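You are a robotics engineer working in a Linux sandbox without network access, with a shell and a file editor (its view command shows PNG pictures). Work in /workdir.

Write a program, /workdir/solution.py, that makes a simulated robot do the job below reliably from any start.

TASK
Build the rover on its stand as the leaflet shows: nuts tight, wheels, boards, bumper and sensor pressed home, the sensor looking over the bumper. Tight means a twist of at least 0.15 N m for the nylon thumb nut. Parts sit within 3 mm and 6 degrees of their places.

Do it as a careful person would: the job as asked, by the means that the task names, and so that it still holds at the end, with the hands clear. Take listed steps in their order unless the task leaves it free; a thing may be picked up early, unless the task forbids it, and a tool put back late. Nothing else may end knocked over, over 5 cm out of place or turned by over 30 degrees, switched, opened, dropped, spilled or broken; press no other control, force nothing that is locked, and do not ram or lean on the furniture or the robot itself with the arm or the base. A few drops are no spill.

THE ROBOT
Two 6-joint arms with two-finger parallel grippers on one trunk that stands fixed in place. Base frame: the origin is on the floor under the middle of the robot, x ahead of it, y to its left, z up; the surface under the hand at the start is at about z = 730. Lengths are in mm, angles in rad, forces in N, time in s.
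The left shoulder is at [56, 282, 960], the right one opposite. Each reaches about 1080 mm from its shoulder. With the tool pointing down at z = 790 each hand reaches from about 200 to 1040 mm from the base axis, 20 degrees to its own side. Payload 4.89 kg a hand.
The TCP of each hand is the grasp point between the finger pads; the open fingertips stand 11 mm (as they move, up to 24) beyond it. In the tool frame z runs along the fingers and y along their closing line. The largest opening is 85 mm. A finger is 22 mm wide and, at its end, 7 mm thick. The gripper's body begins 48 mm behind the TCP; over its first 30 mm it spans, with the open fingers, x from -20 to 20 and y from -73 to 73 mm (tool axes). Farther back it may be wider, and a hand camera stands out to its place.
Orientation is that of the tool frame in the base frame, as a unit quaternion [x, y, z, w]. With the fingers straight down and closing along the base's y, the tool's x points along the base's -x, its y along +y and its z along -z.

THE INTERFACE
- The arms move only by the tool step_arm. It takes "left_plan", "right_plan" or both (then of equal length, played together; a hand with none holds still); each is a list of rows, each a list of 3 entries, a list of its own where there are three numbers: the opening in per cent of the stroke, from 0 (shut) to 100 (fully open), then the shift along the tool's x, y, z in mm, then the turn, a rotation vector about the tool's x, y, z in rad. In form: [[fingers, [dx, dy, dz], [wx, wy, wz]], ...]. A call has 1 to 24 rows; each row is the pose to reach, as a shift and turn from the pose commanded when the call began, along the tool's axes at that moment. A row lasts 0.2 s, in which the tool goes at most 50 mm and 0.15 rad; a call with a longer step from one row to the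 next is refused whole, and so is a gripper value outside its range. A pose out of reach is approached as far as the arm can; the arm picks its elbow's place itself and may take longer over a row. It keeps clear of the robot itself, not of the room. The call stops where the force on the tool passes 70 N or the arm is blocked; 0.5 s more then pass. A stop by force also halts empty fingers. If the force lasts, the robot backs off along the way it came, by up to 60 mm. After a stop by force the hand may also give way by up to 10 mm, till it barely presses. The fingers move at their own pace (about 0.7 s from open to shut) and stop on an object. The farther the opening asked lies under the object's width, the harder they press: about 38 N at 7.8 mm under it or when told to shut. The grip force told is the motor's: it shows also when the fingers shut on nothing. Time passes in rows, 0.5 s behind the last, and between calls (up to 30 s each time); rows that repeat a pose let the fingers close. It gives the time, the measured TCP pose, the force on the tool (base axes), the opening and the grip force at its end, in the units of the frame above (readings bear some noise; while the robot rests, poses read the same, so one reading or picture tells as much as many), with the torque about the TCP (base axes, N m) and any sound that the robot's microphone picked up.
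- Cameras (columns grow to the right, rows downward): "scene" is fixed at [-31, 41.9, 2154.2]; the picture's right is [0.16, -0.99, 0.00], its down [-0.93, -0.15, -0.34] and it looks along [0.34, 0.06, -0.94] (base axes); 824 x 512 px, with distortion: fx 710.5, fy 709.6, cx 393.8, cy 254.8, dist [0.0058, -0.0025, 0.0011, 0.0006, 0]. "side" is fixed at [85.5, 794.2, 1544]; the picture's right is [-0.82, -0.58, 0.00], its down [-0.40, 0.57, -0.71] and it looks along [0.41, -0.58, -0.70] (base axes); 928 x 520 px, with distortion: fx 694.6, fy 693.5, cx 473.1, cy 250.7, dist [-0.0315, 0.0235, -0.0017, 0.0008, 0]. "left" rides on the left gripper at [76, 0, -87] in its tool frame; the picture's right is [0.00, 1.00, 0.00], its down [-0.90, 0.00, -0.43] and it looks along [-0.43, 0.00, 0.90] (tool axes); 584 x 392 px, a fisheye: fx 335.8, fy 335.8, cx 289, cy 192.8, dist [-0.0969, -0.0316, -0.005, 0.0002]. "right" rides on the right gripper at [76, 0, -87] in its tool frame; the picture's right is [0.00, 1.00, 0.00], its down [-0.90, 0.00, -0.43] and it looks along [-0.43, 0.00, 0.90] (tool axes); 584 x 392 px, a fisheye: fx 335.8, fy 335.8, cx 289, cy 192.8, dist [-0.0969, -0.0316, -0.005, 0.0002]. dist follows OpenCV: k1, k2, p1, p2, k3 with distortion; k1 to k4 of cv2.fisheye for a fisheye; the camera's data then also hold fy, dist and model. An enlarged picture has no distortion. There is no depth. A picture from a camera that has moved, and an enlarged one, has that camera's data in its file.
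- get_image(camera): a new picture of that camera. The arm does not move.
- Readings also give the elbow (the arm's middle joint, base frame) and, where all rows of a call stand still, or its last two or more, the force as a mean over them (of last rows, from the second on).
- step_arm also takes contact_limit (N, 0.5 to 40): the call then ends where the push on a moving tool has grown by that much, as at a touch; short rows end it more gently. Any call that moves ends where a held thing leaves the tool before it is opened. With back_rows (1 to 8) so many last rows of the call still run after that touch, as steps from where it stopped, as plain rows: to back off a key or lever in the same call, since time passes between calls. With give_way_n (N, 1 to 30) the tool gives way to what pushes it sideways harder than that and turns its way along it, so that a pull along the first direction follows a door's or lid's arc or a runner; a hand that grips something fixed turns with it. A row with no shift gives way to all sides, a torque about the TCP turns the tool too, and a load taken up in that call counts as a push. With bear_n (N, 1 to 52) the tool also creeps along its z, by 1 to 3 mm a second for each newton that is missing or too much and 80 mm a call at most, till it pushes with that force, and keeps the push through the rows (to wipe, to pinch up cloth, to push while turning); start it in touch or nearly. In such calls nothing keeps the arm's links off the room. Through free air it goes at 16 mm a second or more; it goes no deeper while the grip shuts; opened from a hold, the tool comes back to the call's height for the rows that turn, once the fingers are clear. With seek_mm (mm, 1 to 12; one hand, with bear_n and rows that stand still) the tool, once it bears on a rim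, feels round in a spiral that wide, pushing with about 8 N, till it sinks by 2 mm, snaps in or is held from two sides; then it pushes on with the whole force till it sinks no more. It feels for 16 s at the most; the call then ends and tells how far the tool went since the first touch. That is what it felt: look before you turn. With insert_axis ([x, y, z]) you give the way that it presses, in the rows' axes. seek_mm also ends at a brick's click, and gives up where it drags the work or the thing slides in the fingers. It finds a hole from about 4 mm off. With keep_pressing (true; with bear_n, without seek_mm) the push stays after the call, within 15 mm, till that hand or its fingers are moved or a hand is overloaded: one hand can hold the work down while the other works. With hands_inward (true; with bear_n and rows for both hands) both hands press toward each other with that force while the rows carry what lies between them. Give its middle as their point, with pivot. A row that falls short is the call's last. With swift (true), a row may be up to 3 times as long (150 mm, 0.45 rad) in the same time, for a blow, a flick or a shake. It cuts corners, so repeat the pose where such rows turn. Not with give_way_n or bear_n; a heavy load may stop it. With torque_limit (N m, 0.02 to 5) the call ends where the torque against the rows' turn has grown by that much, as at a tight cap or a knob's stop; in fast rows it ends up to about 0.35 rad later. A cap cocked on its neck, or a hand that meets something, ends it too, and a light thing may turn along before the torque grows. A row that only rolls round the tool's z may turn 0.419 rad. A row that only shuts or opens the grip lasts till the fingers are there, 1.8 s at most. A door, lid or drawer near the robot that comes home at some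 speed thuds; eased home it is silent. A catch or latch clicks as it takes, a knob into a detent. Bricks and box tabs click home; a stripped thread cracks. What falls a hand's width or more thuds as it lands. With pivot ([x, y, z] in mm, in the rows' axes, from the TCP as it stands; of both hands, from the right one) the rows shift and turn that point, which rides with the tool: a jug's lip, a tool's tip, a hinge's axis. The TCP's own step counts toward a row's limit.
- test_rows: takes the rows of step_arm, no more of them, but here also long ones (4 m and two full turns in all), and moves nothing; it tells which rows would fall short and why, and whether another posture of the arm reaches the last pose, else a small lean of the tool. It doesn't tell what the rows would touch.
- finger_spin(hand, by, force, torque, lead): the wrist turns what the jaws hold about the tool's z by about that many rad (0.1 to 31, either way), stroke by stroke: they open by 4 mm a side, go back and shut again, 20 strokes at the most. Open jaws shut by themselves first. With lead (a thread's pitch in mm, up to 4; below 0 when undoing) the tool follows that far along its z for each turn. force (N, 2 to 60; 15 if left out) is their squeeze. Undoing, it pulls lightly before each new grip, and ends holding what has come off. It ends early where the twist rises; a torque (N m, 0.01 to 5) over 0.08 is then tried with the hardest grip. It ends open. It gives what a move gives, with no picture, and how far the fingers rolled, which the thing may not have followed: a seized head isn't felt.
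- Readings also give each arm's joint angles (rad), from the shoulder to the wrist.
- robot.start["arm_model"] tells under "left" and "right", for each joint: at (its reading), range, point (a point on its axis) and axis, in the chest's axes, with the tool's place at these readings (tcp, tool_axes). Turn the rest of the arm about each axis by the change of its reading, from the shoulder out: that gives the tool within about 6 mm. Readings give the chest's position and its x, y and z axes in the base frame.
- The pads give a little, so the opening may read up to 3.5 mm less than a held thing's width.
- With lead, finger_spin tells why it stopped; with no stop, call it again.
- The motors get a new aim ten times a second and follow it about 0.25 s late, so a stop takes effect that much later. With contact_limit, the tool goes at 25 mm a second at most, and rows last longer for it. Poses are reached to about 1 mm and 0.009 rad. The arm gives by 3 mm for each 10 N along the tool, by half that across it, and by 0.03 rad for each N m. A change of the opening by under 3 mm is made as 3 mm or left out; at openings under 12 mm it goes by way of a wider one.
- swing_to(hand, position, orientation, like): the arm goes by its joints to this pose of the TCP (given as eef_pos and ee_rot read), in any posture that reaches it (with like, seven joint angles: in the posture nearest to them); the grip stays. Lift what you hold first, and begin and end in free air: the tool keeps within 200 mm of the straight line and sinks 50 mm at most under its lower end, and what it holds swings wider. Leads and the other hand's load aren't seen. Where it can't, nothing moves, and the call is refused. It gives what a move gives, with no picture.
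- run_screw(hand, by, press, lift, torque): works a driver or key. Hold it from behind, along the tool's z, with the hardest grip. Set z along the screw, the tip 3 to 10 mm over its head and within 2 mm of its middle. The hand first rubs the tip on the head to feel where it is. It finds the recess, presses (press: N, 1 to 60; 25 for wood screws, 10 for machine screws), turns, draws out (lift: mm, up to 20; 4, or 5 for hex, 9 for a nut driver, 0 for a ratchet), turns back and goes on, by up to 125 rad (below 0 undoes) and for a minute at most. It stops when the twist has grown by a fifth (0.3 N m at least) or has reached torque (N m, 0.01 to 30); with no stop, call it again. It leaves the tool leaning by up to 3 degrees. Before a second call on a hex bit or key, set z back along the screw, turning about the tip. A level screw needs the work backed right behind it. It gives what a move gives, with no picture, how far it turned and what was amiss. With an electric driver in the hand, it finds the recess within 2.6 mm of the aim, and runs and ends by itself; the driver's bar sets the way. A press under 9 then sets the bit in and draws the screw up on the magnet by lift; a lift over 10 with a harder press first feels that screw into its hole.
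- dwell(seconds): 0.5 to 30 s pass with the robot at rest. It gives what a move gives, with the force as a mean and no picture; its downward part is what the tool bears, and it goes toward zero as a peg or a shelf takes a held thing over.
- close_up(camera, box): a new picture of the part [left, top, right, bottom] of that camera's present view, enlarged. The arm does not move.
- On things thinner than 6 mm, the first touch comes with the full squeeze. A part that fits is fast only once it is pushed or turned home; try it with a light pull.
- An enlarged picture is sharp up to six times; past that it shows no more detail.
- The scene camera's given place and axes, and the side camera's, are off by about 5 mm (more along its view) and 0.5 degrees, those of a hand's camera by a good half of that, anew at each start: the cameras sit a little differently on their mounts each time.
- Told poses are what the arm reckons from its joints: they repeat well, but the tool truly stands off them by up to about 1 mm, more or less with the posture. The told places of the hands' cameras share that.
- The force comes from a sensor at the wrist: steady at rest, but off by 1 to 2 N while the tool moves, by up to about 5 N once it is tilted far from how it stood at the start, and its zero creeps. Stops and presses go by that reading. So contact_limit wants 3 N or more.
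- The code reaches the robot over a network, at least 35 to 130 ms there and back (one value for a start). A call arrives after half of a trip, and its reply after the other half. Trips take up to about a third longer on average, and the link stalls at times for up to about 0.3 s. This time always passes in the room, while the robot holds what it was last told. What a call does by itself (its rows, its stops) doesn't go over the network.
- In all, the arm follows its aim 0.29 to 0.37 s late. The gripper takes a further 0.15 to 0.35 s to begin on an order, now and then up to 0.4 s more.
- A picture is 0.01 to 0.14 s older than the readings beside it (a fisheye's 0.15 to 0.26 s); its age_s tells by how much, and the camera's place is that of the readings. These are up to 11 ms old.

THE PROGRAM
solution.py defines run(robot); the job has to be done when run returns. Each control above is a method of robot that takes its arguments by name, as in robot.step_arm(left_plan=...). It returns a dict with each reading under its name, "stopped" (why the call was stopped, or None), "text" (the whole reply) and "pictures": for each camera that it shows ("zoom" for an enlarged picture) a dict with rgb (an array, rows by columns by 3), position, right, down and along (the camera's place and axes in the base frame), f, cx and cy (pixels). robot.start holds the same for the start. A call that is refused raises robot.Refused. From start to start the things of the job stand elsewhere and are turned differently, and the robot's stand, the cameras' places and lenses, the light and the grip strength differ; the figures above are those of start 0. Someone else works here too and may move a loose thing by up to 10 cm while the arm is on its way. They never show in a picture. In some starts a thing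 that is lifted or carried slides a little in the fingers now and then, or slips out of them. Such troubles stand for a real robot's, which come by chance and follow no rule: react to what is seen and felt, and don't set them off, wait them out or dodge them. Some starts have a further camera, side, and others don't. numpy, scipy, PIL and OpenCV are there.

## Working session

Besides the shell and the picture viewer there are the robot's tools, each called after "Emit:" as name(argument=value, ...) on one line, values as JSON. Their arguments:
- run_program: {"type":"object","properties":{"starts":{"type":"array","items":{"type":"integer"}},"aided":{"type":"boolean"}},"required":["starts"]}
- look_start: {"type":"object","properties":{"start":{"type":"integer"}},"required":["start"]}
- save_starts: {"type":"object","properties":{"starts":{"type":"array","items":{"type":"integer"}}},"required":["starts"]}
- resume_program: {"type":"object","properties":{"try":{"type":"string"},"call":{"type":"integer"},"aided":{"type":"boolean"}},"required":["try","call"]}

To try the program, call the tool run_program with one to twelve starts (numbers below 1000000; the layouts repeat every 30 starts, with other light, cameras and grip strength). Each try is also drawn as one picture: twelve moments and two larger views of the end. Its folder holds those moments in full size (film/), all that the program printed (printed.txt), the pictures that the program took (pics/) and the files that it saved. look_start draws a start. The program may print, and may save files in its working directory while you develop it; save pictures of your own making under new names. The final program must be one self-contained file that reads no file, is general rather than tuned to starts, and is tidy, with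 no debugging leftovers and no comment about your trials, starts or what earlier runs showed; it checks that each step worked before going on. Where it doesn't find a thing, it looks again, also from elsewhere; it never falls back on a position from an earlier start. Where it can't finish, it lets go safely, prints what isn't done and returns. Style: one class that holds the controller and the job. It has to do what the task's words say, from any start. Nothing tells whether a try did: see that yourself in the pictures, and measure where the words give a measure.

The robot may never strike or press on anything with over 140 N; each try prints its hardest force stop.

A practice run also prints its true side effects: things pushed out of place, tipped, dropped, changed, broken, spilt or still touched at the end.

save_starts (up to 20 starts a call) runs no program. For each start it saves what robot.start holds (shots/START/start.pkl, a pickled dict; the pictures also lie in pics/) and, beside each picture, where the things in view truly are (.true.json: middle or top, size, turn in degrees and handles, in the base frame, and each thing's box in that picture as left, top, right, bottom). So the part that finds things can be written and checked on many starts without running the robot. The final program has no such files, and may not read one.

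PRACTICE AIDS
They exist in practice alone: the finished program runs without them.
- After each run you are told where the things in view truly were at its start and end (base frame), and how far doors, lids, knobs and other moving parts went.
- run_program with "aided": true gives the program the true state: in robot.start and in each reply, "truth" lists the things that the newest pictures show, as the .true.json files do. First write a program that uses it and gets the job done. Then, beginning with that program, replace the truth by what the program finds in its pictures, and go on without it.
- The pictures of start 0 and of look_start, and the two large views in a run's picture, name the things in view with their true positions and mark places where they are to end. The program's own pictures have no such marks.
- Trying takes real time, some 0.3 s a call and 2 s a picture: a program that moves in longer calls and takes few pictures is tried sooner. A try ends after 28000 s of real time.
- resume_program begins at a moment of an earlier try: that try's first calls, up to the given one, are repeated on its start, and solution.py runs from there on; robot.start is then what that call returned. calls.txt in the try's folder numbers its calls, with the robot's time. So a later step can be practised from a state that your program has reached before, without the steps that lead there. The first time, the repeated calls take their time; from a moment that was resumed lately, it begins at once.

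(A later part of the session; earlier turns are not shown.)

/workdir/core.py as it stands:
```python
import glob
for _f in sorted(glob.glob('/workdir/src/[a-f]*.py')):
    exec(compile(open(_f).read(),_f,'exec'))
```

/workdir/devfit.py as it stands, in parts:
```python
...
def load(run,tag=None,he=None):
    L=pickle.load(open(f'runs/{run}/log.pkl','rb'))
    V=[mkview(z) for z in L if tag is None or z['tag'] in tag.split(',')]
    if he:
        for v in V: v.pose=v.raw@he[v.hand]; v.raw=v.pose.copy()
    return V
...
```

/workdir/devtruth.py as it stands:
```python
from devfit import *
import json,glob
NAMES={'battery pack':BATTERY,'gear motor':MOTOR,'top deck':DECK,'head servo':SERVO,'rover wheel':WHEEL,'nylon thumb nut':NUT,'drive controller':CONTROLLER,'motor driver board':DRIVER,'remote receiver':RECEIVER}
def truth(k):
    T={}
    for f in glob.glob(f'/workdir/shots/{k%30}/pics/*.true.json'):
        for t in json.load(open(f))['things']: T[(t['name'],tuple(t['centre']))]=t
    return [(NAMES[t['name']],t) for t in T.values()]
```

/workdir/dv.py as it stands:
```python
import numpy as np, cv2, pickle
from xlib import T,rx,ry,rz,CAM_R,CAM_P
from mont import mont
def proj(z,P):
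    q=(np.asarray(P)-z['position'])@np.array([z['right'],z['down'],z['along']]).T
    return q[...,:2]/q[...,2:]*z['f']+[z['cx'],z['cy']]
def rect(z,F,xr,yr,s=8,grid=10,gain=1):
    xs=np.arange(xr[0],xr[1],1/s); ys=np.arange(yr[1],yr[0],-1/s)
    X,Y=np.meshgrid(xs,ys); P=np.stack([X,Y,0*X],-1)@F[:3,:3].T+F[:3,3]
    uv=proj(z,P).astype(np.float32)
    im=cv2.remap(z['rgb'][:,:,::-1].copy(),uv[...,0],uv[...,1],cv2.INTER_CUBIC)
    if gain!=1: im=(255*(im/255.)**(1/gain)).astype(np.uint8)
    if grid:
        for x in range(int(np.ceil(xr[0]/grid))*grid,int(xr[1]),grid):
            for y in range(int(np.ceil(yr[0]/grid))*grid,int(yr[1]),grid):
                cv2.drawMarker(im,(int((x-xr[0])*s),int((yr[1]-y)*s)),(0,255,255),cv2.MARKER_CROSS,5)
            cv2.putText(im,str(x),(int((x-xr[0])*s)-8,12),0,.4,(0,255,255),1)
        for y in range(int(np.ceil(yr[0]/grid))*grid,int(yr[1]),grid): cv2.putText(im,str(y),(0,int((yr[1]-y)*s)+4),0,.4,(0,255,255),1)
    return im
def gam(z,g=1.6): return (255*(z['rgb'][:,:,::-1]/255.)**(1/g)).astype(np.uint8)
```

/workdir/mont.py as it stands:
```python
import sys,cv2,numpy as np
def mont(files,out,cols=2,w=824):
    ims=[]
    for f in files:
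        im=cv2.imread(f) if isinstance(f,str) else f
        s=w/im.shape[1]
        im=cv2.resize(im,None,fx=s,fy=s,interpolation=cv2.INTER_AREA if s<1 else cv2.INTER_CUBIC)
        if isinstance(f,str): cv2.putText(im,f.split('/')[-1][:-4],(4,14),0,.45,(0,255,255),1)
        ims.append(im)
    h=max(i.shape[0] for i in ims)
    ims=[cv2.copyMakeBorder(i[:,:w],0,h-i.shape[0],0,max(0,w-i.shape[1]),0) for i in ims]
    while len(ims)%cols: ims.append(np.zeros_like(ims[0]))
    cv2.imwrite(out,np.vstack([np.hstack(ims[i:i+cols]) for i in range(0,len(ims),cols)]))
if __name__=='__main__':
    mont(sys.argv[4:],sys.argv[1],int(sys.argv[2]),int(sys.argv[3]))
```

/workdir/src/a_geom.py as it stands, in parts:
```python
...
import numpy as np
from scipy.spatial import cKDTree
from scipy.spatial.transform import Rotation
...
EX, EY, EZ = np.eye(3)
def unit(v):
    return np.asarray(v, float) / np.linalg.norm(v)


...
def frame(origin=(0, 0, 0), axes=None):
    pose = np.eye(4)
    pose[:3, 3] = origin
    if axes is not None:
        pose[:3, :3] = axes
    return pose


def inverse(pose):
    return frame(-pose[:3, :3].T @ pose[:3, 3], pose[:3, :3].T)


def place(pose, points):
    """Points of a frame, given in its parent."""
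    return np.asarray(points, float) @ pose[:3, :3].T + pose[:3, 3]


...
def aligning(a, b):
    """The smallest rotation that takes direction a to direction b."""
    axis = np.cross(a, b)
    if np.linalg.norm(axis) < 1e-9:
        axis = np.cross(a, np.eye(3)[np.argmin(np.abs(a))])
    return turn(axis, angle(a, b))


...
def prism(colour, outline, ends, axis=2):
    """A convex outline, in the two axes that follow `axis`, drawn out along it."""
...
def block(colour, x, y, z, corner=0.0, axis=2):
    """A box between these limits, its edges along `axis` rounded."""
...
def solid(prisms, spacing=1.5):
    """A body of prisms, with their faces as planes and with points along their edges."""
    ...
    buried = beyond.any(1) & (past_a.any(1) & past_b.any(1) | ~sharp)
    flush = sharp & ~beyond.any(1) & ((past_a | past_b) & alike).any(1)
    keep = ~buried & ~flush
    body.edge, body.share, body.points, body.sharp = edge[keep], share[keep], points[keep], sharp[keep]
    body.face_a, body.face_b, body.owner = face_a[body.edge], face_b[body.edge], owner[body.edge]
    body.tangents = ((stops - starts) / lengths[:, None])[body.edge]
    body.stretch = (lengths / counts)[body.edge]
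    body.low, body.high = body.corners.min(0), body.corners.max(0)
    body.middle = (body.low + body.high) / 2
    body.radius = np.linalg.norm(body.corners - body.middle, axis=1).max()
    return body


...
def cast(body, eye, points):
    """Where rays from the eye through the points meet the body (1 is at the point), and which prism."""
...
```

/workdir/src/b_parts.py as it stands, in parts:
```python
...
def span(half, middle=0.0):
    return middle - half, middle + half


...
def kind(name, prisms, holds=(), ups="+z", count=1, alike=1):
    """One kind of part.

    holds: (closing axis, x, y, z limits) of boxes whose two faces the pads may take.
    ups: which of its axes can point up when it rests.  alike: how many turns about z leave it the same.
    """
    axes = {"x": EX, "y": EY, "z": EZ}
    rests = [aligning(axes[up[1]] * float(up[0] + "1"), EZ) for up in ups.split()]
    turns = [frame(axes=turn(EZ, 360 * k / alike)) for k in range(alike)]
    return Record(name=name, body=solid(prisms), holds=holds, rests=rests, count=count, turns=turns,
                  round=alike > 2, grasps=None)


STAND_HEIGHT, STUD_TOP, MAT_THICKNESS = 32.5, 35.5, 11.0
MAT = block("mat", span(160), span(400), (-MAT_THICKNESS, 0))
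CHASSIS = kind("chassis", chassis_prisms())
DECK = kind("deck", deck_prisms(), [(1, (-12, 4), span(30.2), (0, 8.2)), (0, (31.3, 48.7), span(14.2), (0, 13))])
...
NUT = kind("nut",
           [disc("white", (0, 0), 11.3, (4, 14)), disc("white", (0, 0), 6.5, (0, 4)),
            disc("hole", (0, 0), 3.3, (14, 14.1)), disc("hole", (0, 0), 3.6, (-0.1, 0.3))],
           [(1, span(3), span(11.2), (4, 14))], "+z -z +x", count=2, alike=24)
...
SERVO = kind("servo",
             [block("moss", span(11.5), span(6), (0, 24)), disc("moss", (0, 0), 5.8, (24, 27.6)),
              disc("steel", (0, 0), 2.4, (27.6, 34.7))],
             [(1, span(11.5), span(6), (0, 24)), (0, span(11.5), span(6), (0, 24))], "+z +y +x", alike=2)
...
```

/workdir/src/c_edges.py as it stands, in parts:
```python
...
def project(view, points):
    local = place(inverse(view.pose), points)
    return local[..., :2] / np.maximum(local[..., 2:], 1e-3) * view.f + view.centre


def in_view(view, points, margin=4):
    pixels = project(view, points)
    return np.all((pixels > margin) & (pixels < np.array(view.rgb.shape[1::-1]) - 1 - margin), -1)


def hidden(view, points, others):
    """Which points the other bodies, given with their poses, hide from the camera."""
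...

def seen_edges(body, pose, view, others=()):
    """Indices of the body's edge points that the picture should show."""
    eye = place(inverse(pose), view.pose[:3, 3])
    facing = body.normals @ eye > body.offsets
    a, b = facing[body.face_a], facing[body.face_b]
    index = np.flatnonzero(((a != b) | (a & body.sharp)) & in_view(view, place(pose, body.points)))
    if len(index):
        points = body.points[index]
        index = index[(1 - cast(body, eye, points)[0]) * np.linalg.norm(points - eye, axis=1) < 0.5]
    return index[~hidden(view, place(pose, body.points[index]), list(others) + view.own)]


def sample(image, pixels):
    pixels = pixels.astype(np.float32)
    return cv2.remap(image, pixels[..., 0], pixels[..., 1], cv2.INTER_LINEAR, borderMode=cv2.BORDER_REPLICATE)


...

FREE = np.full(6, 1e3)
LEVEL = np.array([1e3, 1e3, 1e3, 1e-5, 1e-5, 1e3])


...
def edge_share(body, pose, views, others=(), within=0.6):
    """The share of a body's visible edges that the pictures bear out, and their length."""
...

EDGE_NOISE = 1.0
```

```bash
cd /workdir && python - <<'EOF'
s=open('src/c_edges.py').read()
a=s.index('def seen_edges'); b=s.index('def sample')
s=s[:a]+'''def facing_edges(body, eye, index):
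    """Which of these edge points show from a place in the body's own frame."""
    facing = body.normals @ eye > body.offsets
    a, b = facing[body.face_a[index]], facing[body.face_b[index]]
    index = index[(a != b) | (a & body.sharp[index])]
    if len(index):
        points = body.points[index]
        index = index[(1 - cast(body, eye, points)[0]) * np.linalg.norm(points - eye, axis=1) < 0.5]
    return index


def seen_edges(body, pose, view, others=()):
    """Indices of the body's edge points that the picture should show."""
    framed = np.flatnonzero(in_view(view, place(pose, body.points)))
    index = facing_edges(body, place(inverse(pose), view.pose[:3, 3]), framed)
    return index[~hidden(view, place(pose, body.points[index]), list(others) + view.own)]


'''+s[b:]
s=s.replace('''FREE = np.full(6, 1e3)
LEVEL = np.array([1e3, 1e3, 1e3, 1e-5, 1e-5, 1e3])
''','''EDGE_NOISE = 1.0
FREE = (1e3,) * 6
LEVEL = (1e3, 1e3, 1e3, 1e-5, 1e-5, 1e3)
RESTING = (1e3, 1e3, 1e-3, 1e-5, 1e-5, 1e3)
''').replace('''

EDGE_NOISE = 1.0
''' if s.endswith('EDGE_NOISE = 1.0\n') and False else '@@@','')
s=s[:s.rindex('\n\nEDGE_NOISE = 1.0')]
open('src/c_edges.py','w').write(s)
s=open('src/b_parts.py').read()
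s=s.replace('''MAT = block("mat", span(160), span(400), (-MAT_THICKNESS, 0))
''','''MAT_LOW, MAT_HIGH = np.array([-127.5, -398.5]), np.array([193.5, 398.5])
LEAFLET = solid([prism("white", [(-43.5, -137), (221, -292), (221, -330), (-43.5, -330)], span(213), 1)], 50)
''').replace("round=alike > 2, grasps=None)","round=alike > 2, aspects={}, grasps=None)")
open('src/b_parts.py','w').write(s)
EOF
tail -5 src/c_edges.py
cat > src/d_find.py <<'EOF'
# ---------------------------------------------------------------- finding parts in pictures

# Each paint's colour in light that shows the mat as listed, and how much glare it may take on.
PAINTS = {"mat": (66, 104, 82, 0), "grey": (120, 121, 122, 20), "white": (185, 183, 178, 20),
          "steel": (140, 138, 136, 90), "slate": (48, 49, 53, 30), "black": (24, 24, 25, 45), "hole": (50, 52, 44, 45),
          "beige": (146, 137, 122, 60), "wood": (140, 108, 74, 30), "orange": (175, 85, 36, 45),
          "yellow": (172, 145, 30, 60), "red": (135, 20, 25, 60), "purple": (62, 36, 80, 60),
          "blue": (42, 100, 178, 70), "navy": (25, 42, 125, 70), "teal": (30, 112, 115, 60),
          "green": (22, 85, 46, 60), "moss": (22, 52, 40, 70)}
PAINT_INDEX = {name: i for i, name in enumerate(list(PAINTS) + ["any"])}
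SHADES, BRIGHTEST = 40, 300.0


def paint_table():
    """For every colour that a pixel can have, how well it goes with each paint (0 to 1)."""
    def features(rgb):
        logs = np.log(rgb + 5)
        return np.stack([logs[..., 0] - logs[..., 1], logs[..., 2] - logs[..., 1], logs.mean(-1)], -1)

    levels = ((np.arange(SHADES) + 0.5) / SHADES) ** 2 * BRIGHTEST
    colours = np.stack(np.meshgrid(levels, levels, levels, indexing="ij"), -1).reshape(-1, 3)
    pixels = features(colours).astype(np.float32)
    hue = 0.04 + 1.5 / (colours.mean(1, keepdims=True) + 5)
    spread = np.c_[hue, hue, np.full_like(hue, 0.2)].astype(np.float32)
    odds = np.zeros((len(colours), len(PAINT_INDEX)), np.float32)
    for i, (*rgb, gloss) in enumerate(PAINTS.values()):
        glares = np.linspace(0, 1, 7) ** 2 * gloss
        for light, glare in itertools.product((0.3, 0.45, 0.65, 0.9, 1.2, 1.5), glares):
            miss = np.sum(((pixels - features(light * np.array(rgb) + glare).astype(np.float32)) / spread) ** 2, 1)
            odds[:, i] += (1 + miss / 5) ** -4
    odds[:, -1] = best = odds.max(1)
    return odds / (odds + 0.15 * best[:, None] + 1e-3), odds[:, :-1].argmax(1)


def shade_of(view):
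    """The picture as indices into the paint table."""
    steps = np.minimum(np.sqrt(view.smooth * view.gain / BRIGHTEST) * SHADES, SHADES - 1).astype(np.int32)
    return (steps[..., 0] * SHADES + steps[..., 1]) * SHADES + steps[..., 2]


def mat_pixels(view):
    red, green, blue = np.moveaxis(view.smooth + 3, 2, 0)
    return (green > 1.25 * red) & (green > 1.1 * blue)


def ray(view, pixels):
    directions = np.concatenate([(pixels - view.centre) / view.f, np.ones_like(pixels[..., :1])], -1)
    return directions @ view.pose[:3, :3].T


def on_level(view, pixels, z):
    """Where the pixels' rays reach this height."""
    directions = ray(view, np.asarray(pixels, float))
    reach = (z - view.pose[2, 3]) / np.minimum(directions[..., 2], -0.05)
    return view.pose[:3, 3] + directions * reach[..., None]


def reduced(view, centre, half, grain):
    """A square of the picture, `half` mm to each side of a point, at about `grain` mm a pixel."""
    middle = project(view, centre)
    shrink = view.f / place(inverse(view.pose), centre)[2] * grain
    size = int(2 * half / grain)
    corner = middle - shrink * size / 2
    source = cv2.GaussianBlur(view.smooth, (0, 0), 0.45 * shrink) if shrink > 1.5 else view.smooth
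    smooth = cv2.warpAffine(source, np.array([[shrink, 0, corner[0]], [0, shrink, corner[1]]]), (size, size),
                            flags=cv2.INTER_LINEAR | cv2.WARP_INVERSE_MAP, borderMode=cv2.BORDER_REPLICATE)
    return Record(pose=view.pose, f=view.f / shrink, centre=(view.centre - corner) / shrink, smooth=smooth,
                  gain=view.gain)


def slopes(view):
    """The picture's structure tensor (xx, xy, yy), from relative changes of brightness and tint."""
    logs = np.log(view.smooth + 20)
    logs = 1.5 * logs - 0.9 * logs.mean(2, keepdims=True)
    dx, dy = cv2.Sobel(logs, -1, 1, 0) / 4, cv2.Sobel(logs, -1, 0, 1) / 4
    return np.sum(dx * dx, 2), np.sum(dx * dy, 2), np.sum(dy * dy, 2)


def edge_planes(view):
    """For eight directions, how clear an edge runs that way at or next to each pixel."""
    xx, xy, yy = slopes(view)
    strength = np.hypot(xx - yy, 2 * xy)
    way = np.arctan2(2 * xy, xx - yy)
    clear = strength / (strength + 0.1 ** 2)
    planes = np.dstack([clear * np.maximum(0, -np.cos(way - k * np.pi / 4)) ** 2 for k in range(8)])
    return 0.6 * cv2.dilate(planes, np.ones((3, 3))) + 0.4 * cv2.dilate(planes, np.ones((5, 5)))


def aspect(part, direction):
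    """Sample points on the edges and faces that a kind of part shows toward a direction of its own frame."""
    key = tuple(np.round(4 * direction).astype(int))
    if key not in part.aspects:
        body, toward = part.body, unit(key)
        eye = body.middle + 400 * toward
        index = facing_edges(body, eye, np.arange(len(body.points)))
        length = np.cumsum(body.stretch[index] * np.linalg.norm(np.cross(body.tangents[index], toward), axis=1))
        index = index[np.searchsorted(length, (np.arange(80) + 0.5) / 80 * length[-1])]
        grid = np.linspace(-body.radius, body.radius, 40)
        aims = body.middle + np.array(list(itertools.product(grid, grid, [0]))) @ aligning(EZ, toward).T
        reach, owner = cast(body, eye, aims)
        hit = np.flatnonzero(np.isfinite(reach))
        hit = hit[np.linspace(0, len(hit) - 1, 80).astype(int)]
        faces, colours = eye + (aims[hit] - eye) * reach[hit, None], body.colours[owner[hit]]
        keyed = colours == body.colours[0]
        part.aspects[key] = (body.points[index], body.tangents[index], faces,
                             np.array([PAINT_INDEX[c] for c in colours]), faces[keyed if keyed.any() else ...].mean(0))
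    return part.aspects[key]


def search(part, view, spot, attitudes, keep=4):
    """The likeliest poses of a part whose main colour shows around a spot on the ground."""
    grain = max(0.7, part.body.radius / 42)
    small = reduced(view, spot, 1.7 * part.body.radius + 20, grain)
    planes, shades = edge_planes(small), shade_of(small)
    eye = view.pose[:3, 3]
    toward = unit(eye - spot)
    edges, tangents, faces, paints, anchors = map(np.array, zip(*[aspect(part, toward @ axes) for axes in attitudes]))
    hull = part.body.hull @ attitudes[:, 2].T
    anchors = np.einsum("hij,hj->hi", attitudes, anchors)
    origins = spot + toward * ((anchors[:, 2] - hull.min(0)) / toward[2])[:, None] - anchors

    def pixels(points):
        return project(small, points @ attitudes.transpose(0, 2, 1) + origins[:, None])

    size, steps = len(shades), np.arange(-9, 10, 3)
    shifts = np.array(list(itertools.product(steps, steps)))
    at_edges = pixels(edges)
    along = pixels(edges + tangents) - at_edges
    way = np.round(np.arctan2(along[..., 1], along[..., 0]) * 8 / np.pi).astype(int) % 8
    at_edges, at_faces = (np.clip(np.round(p), 9, size - 10).astype(np.int32) @ [1, size]
                          for p in (at_edges, pixels(faces)))
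    scores = np.array([planes.reshape(-1, 8)[at_edges + shift, way].mean(1)
                       * PAINT_FIT[shades.ravel()[at_faces + shift], paints].mean(1) for shift in shifts @ [1, size]])
    best, poses = scores.max(0), []
    while len(poses) < keep and best.max() > max(0.15, 0.75 * scores.max()):
        h = best.argmax()
        shift = shifts[scores[:, h].argmax()]
        anchor = origins[h] + anchors[h]
        poses.append(frame(on_level(small, project(small, anchor) + shift, anchor[2]) - anchors[h], attitudes[h]))
        likeness = np.max([np.sum(attitudes * (attitudes[h] @ same[:3, :3]), (1, 2)) for same in part.turns], 0)
        best[likeness > 1 + 2 * np.cos(np.radians(22))] = 0
    return poses


def paint_share(part, pose, views, others=()):
    """How well the pictures' colours go with the part's faces (0 to 1)."""
    fits = []
    for view in views:
        toward = unit(place(inverse(pose), view.pose[:3, 3]) - part.body.middle)
        _, _, faces, paints, _ = aspect(part, toward)
        points = place(pose, faces)
        shown = in_view(view, points) & ~hidden(view, points, list(others) + view.own)
        columns, rows = np.round(project(view, points[shown])).astype(int).T
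        fits.extend(PAINT_FIT[view.shades[rows, columns], paints[shown]])
    return np.mean(fits) if len(fits) > 10 else 0.0


def match(part, pose, views, others=()):
    """How well the pictures bear out a part at this pose (0 to 1)."""
    return edge_share(part.body, pose, views, others)[0] * paint_share(part, pose, views, others)


def covered(view, bodies):
    """A mask of the pixels that the bodies, given with their poses, take up."""
    mask = np.zeros(view.shades.shape, np.uint8)
    for body, pose in bodies:
        for _, rings in body.prisms:
            corners = place(pose, rings.reshape(-1, 3))
            if place(inverse(view.pose), corners)[:, 2].min() > 10:
                cv2.fillConvexPoly(mask, cv2.convexHull(np.round(project(view, corners)).astype(np.int32)), 1)
    return cv2.dilate(mask, np.ones((9, 9))) > 0


def seeds(part, view, allowed, per_mm):
    """Pixels around which a part may show: patches of its colour or, for the faint ones, of corners."""
    paint = PAINT_INDEX[part.body.colours[0]]
    blur = 0.35 * part.body.radius * per_mm
    if part in (NUT, SERVO):
        xx, xy, yy = slopes(view)
        weight = allowed / (np.sqrt(xx + yy) + 0.1) ** 2
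        xx, xy, yy = (cv2.GaussianBlur(weight * term, (0, 0), 1.3 * blur) for term in (xx, xy, yy))
        fitting = cv2.GaussianBlur(PAINT_FIT[view.shades, paint], (0, 0), blur)
        response = 5 * (xx + yy - np.hypot(xx - yy, 2 * xy)) * fitting
    else:
        patch = cv2.resize((allowed & (PAINT_BEST[view.shades] == paint)).astype(np.float32), None, fx=0.25, fy=0.25,
                           interpolation=cv2.INTER_AREA)
        response = cv2.resize(cv2.GaussianBlur(patch, (0, 0), blur / 4), allowed.shape[::-1],
                              interpolation=cv2.INTER_CUBIC)
    response, found = np.ascontiguousarray(response, np.float32), []
    while len(found) < part.count + 3 and response.max() > 0.1:
        found.append(cv2.minMaxLoc(response)[3])
        cv2.circle(response, found[-1], int(3.3 * blur), 0, -1)
    return np.array(found, float)


PAINT_FIT, PAINT_BEST = paint_table()
EOF
python - <<'EOF'
s=open('/workdir/src/a_geom.py').read()
s=s.replace("from scipy.spatial import cKDTree","from scipy.spatial import ConvexHull, cKDTree").replace('''    body.middle = (body.low''','''    body.hull = body.corners[ConvexHull(body.corners).vertices]
    body.middle = (body.low''')
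open('/workdir/src/a_geom.py','w').write(s)
EOF
cat > t1.py <<'EOF'
import time; t=time.time()
from devtruth import *
print(time.time()-t)
rng=np.random.default_rng(1); pal=np.array([p[:3] for p in PAINTS.values()],np.uint8); pal[PAINT_INDEX['moss']]=(0,0,0);pal[PAINT_INDEX['green']]=(0,255,0); pal[PAINT_INDEX['white']]=255
ims=[]
for k,i in ((7,1),(7,8),(1,11),(2,1),(3,6),(9,8),(10,1),(4,12)):
    V=load(f'009_start{k}'); v=V[i]
    px=np.vstack([w.smooth[mat_pixels(w)][::9] for w in V if w.hand==v.hand]); v.gain=(np.array(PAINTS['mat'][:3])/np.median(px,0)).astype(np.float32)
    v.shades=shade_of(v); ims+=[v.rgb[:,:,::-1].copy(),pal[PAINT_BEST[v.shades]][:,:,::-1].copy()]
mont(ims,'v/a.png',4,440)
EOF
python t1.py
```

```text
            _, gap, clear = match_edges(view, place(pose, body.points[index]),
                                        body.tangents[index] @ pose[:3, :3].T, 1.5 * within)
            good += np.sum(clear * body.stretch[index] * np.exp(-0.5 * (gap / within) ** 2))
            total += body.stretch[index].sum()
    return good / (total + 1e-6), total
2.5552830696105957
```

View /workdir/v/a.png

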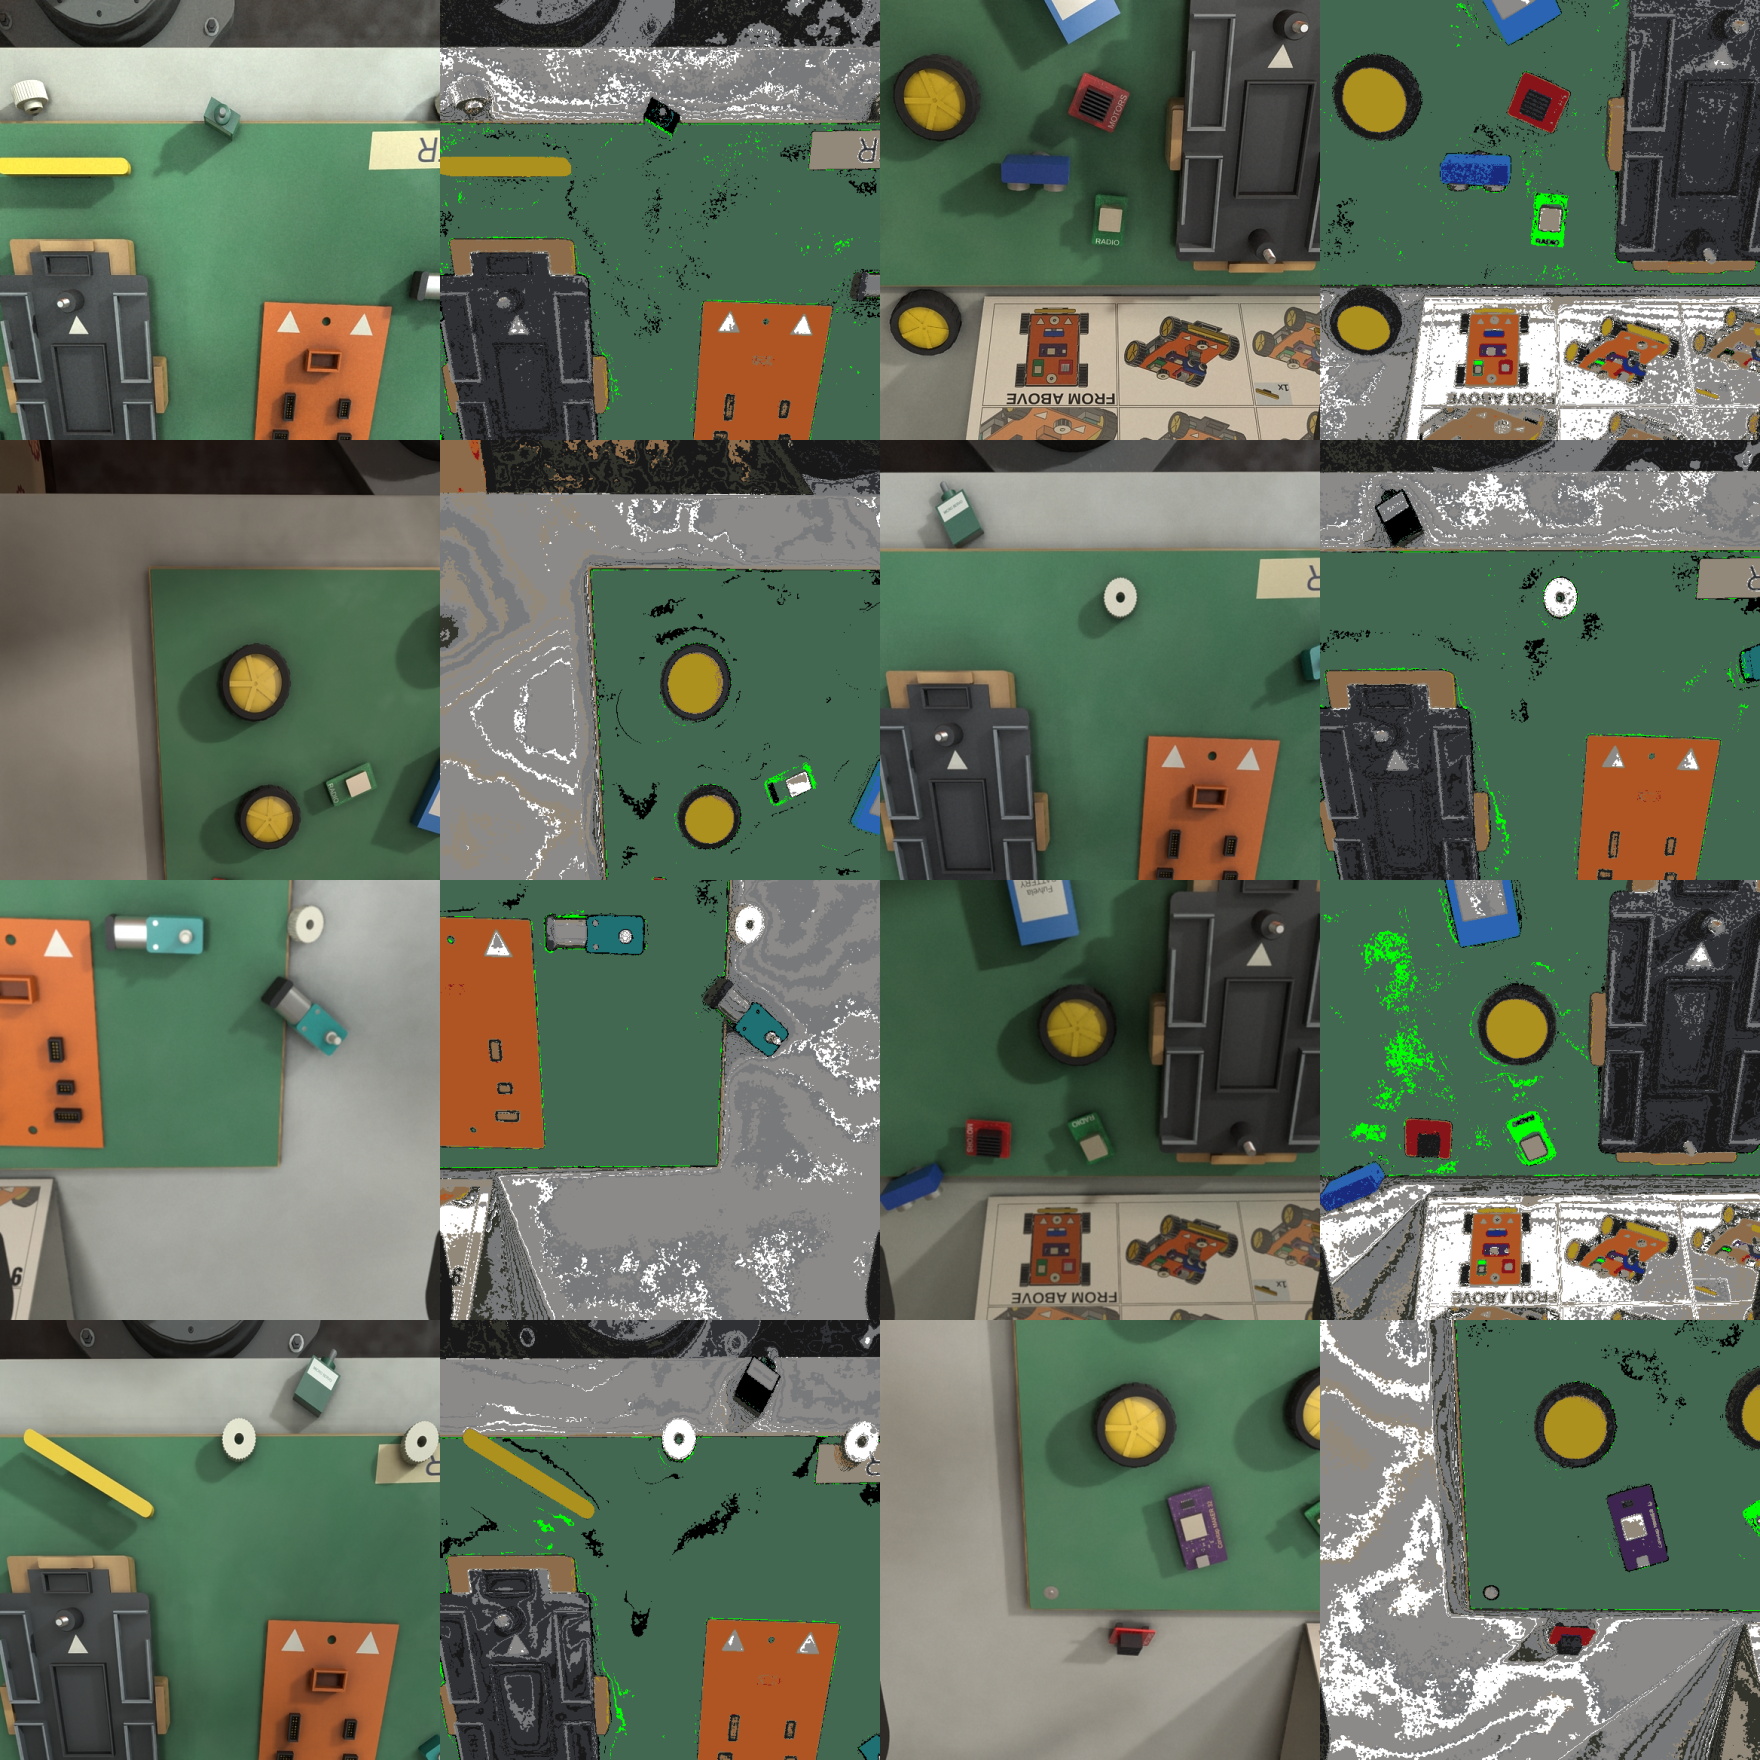

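```bash
cd /workdir && python -c "
from devfit import *
from dv import gam
L=pickle.load(open('runs/007_start0/log.pkl','rb')); M=pickle.load(open('runs/006_start0/log.pkl','rb'))
a=cv2.imread('runs/004_start0/pics/004_zoom.png')[250:420,440:610]; b=cv2.imread('runs/004_start0/pics/003_zoom.png')[280:450,170:340]
mont([gam(L[i],1.6) for i in range(57,63)]+[gam(M[i],1.6) for i in range(74,96,3)]+[a,b],'v/a.png',8,220)
"
```

```text
(no output)
```

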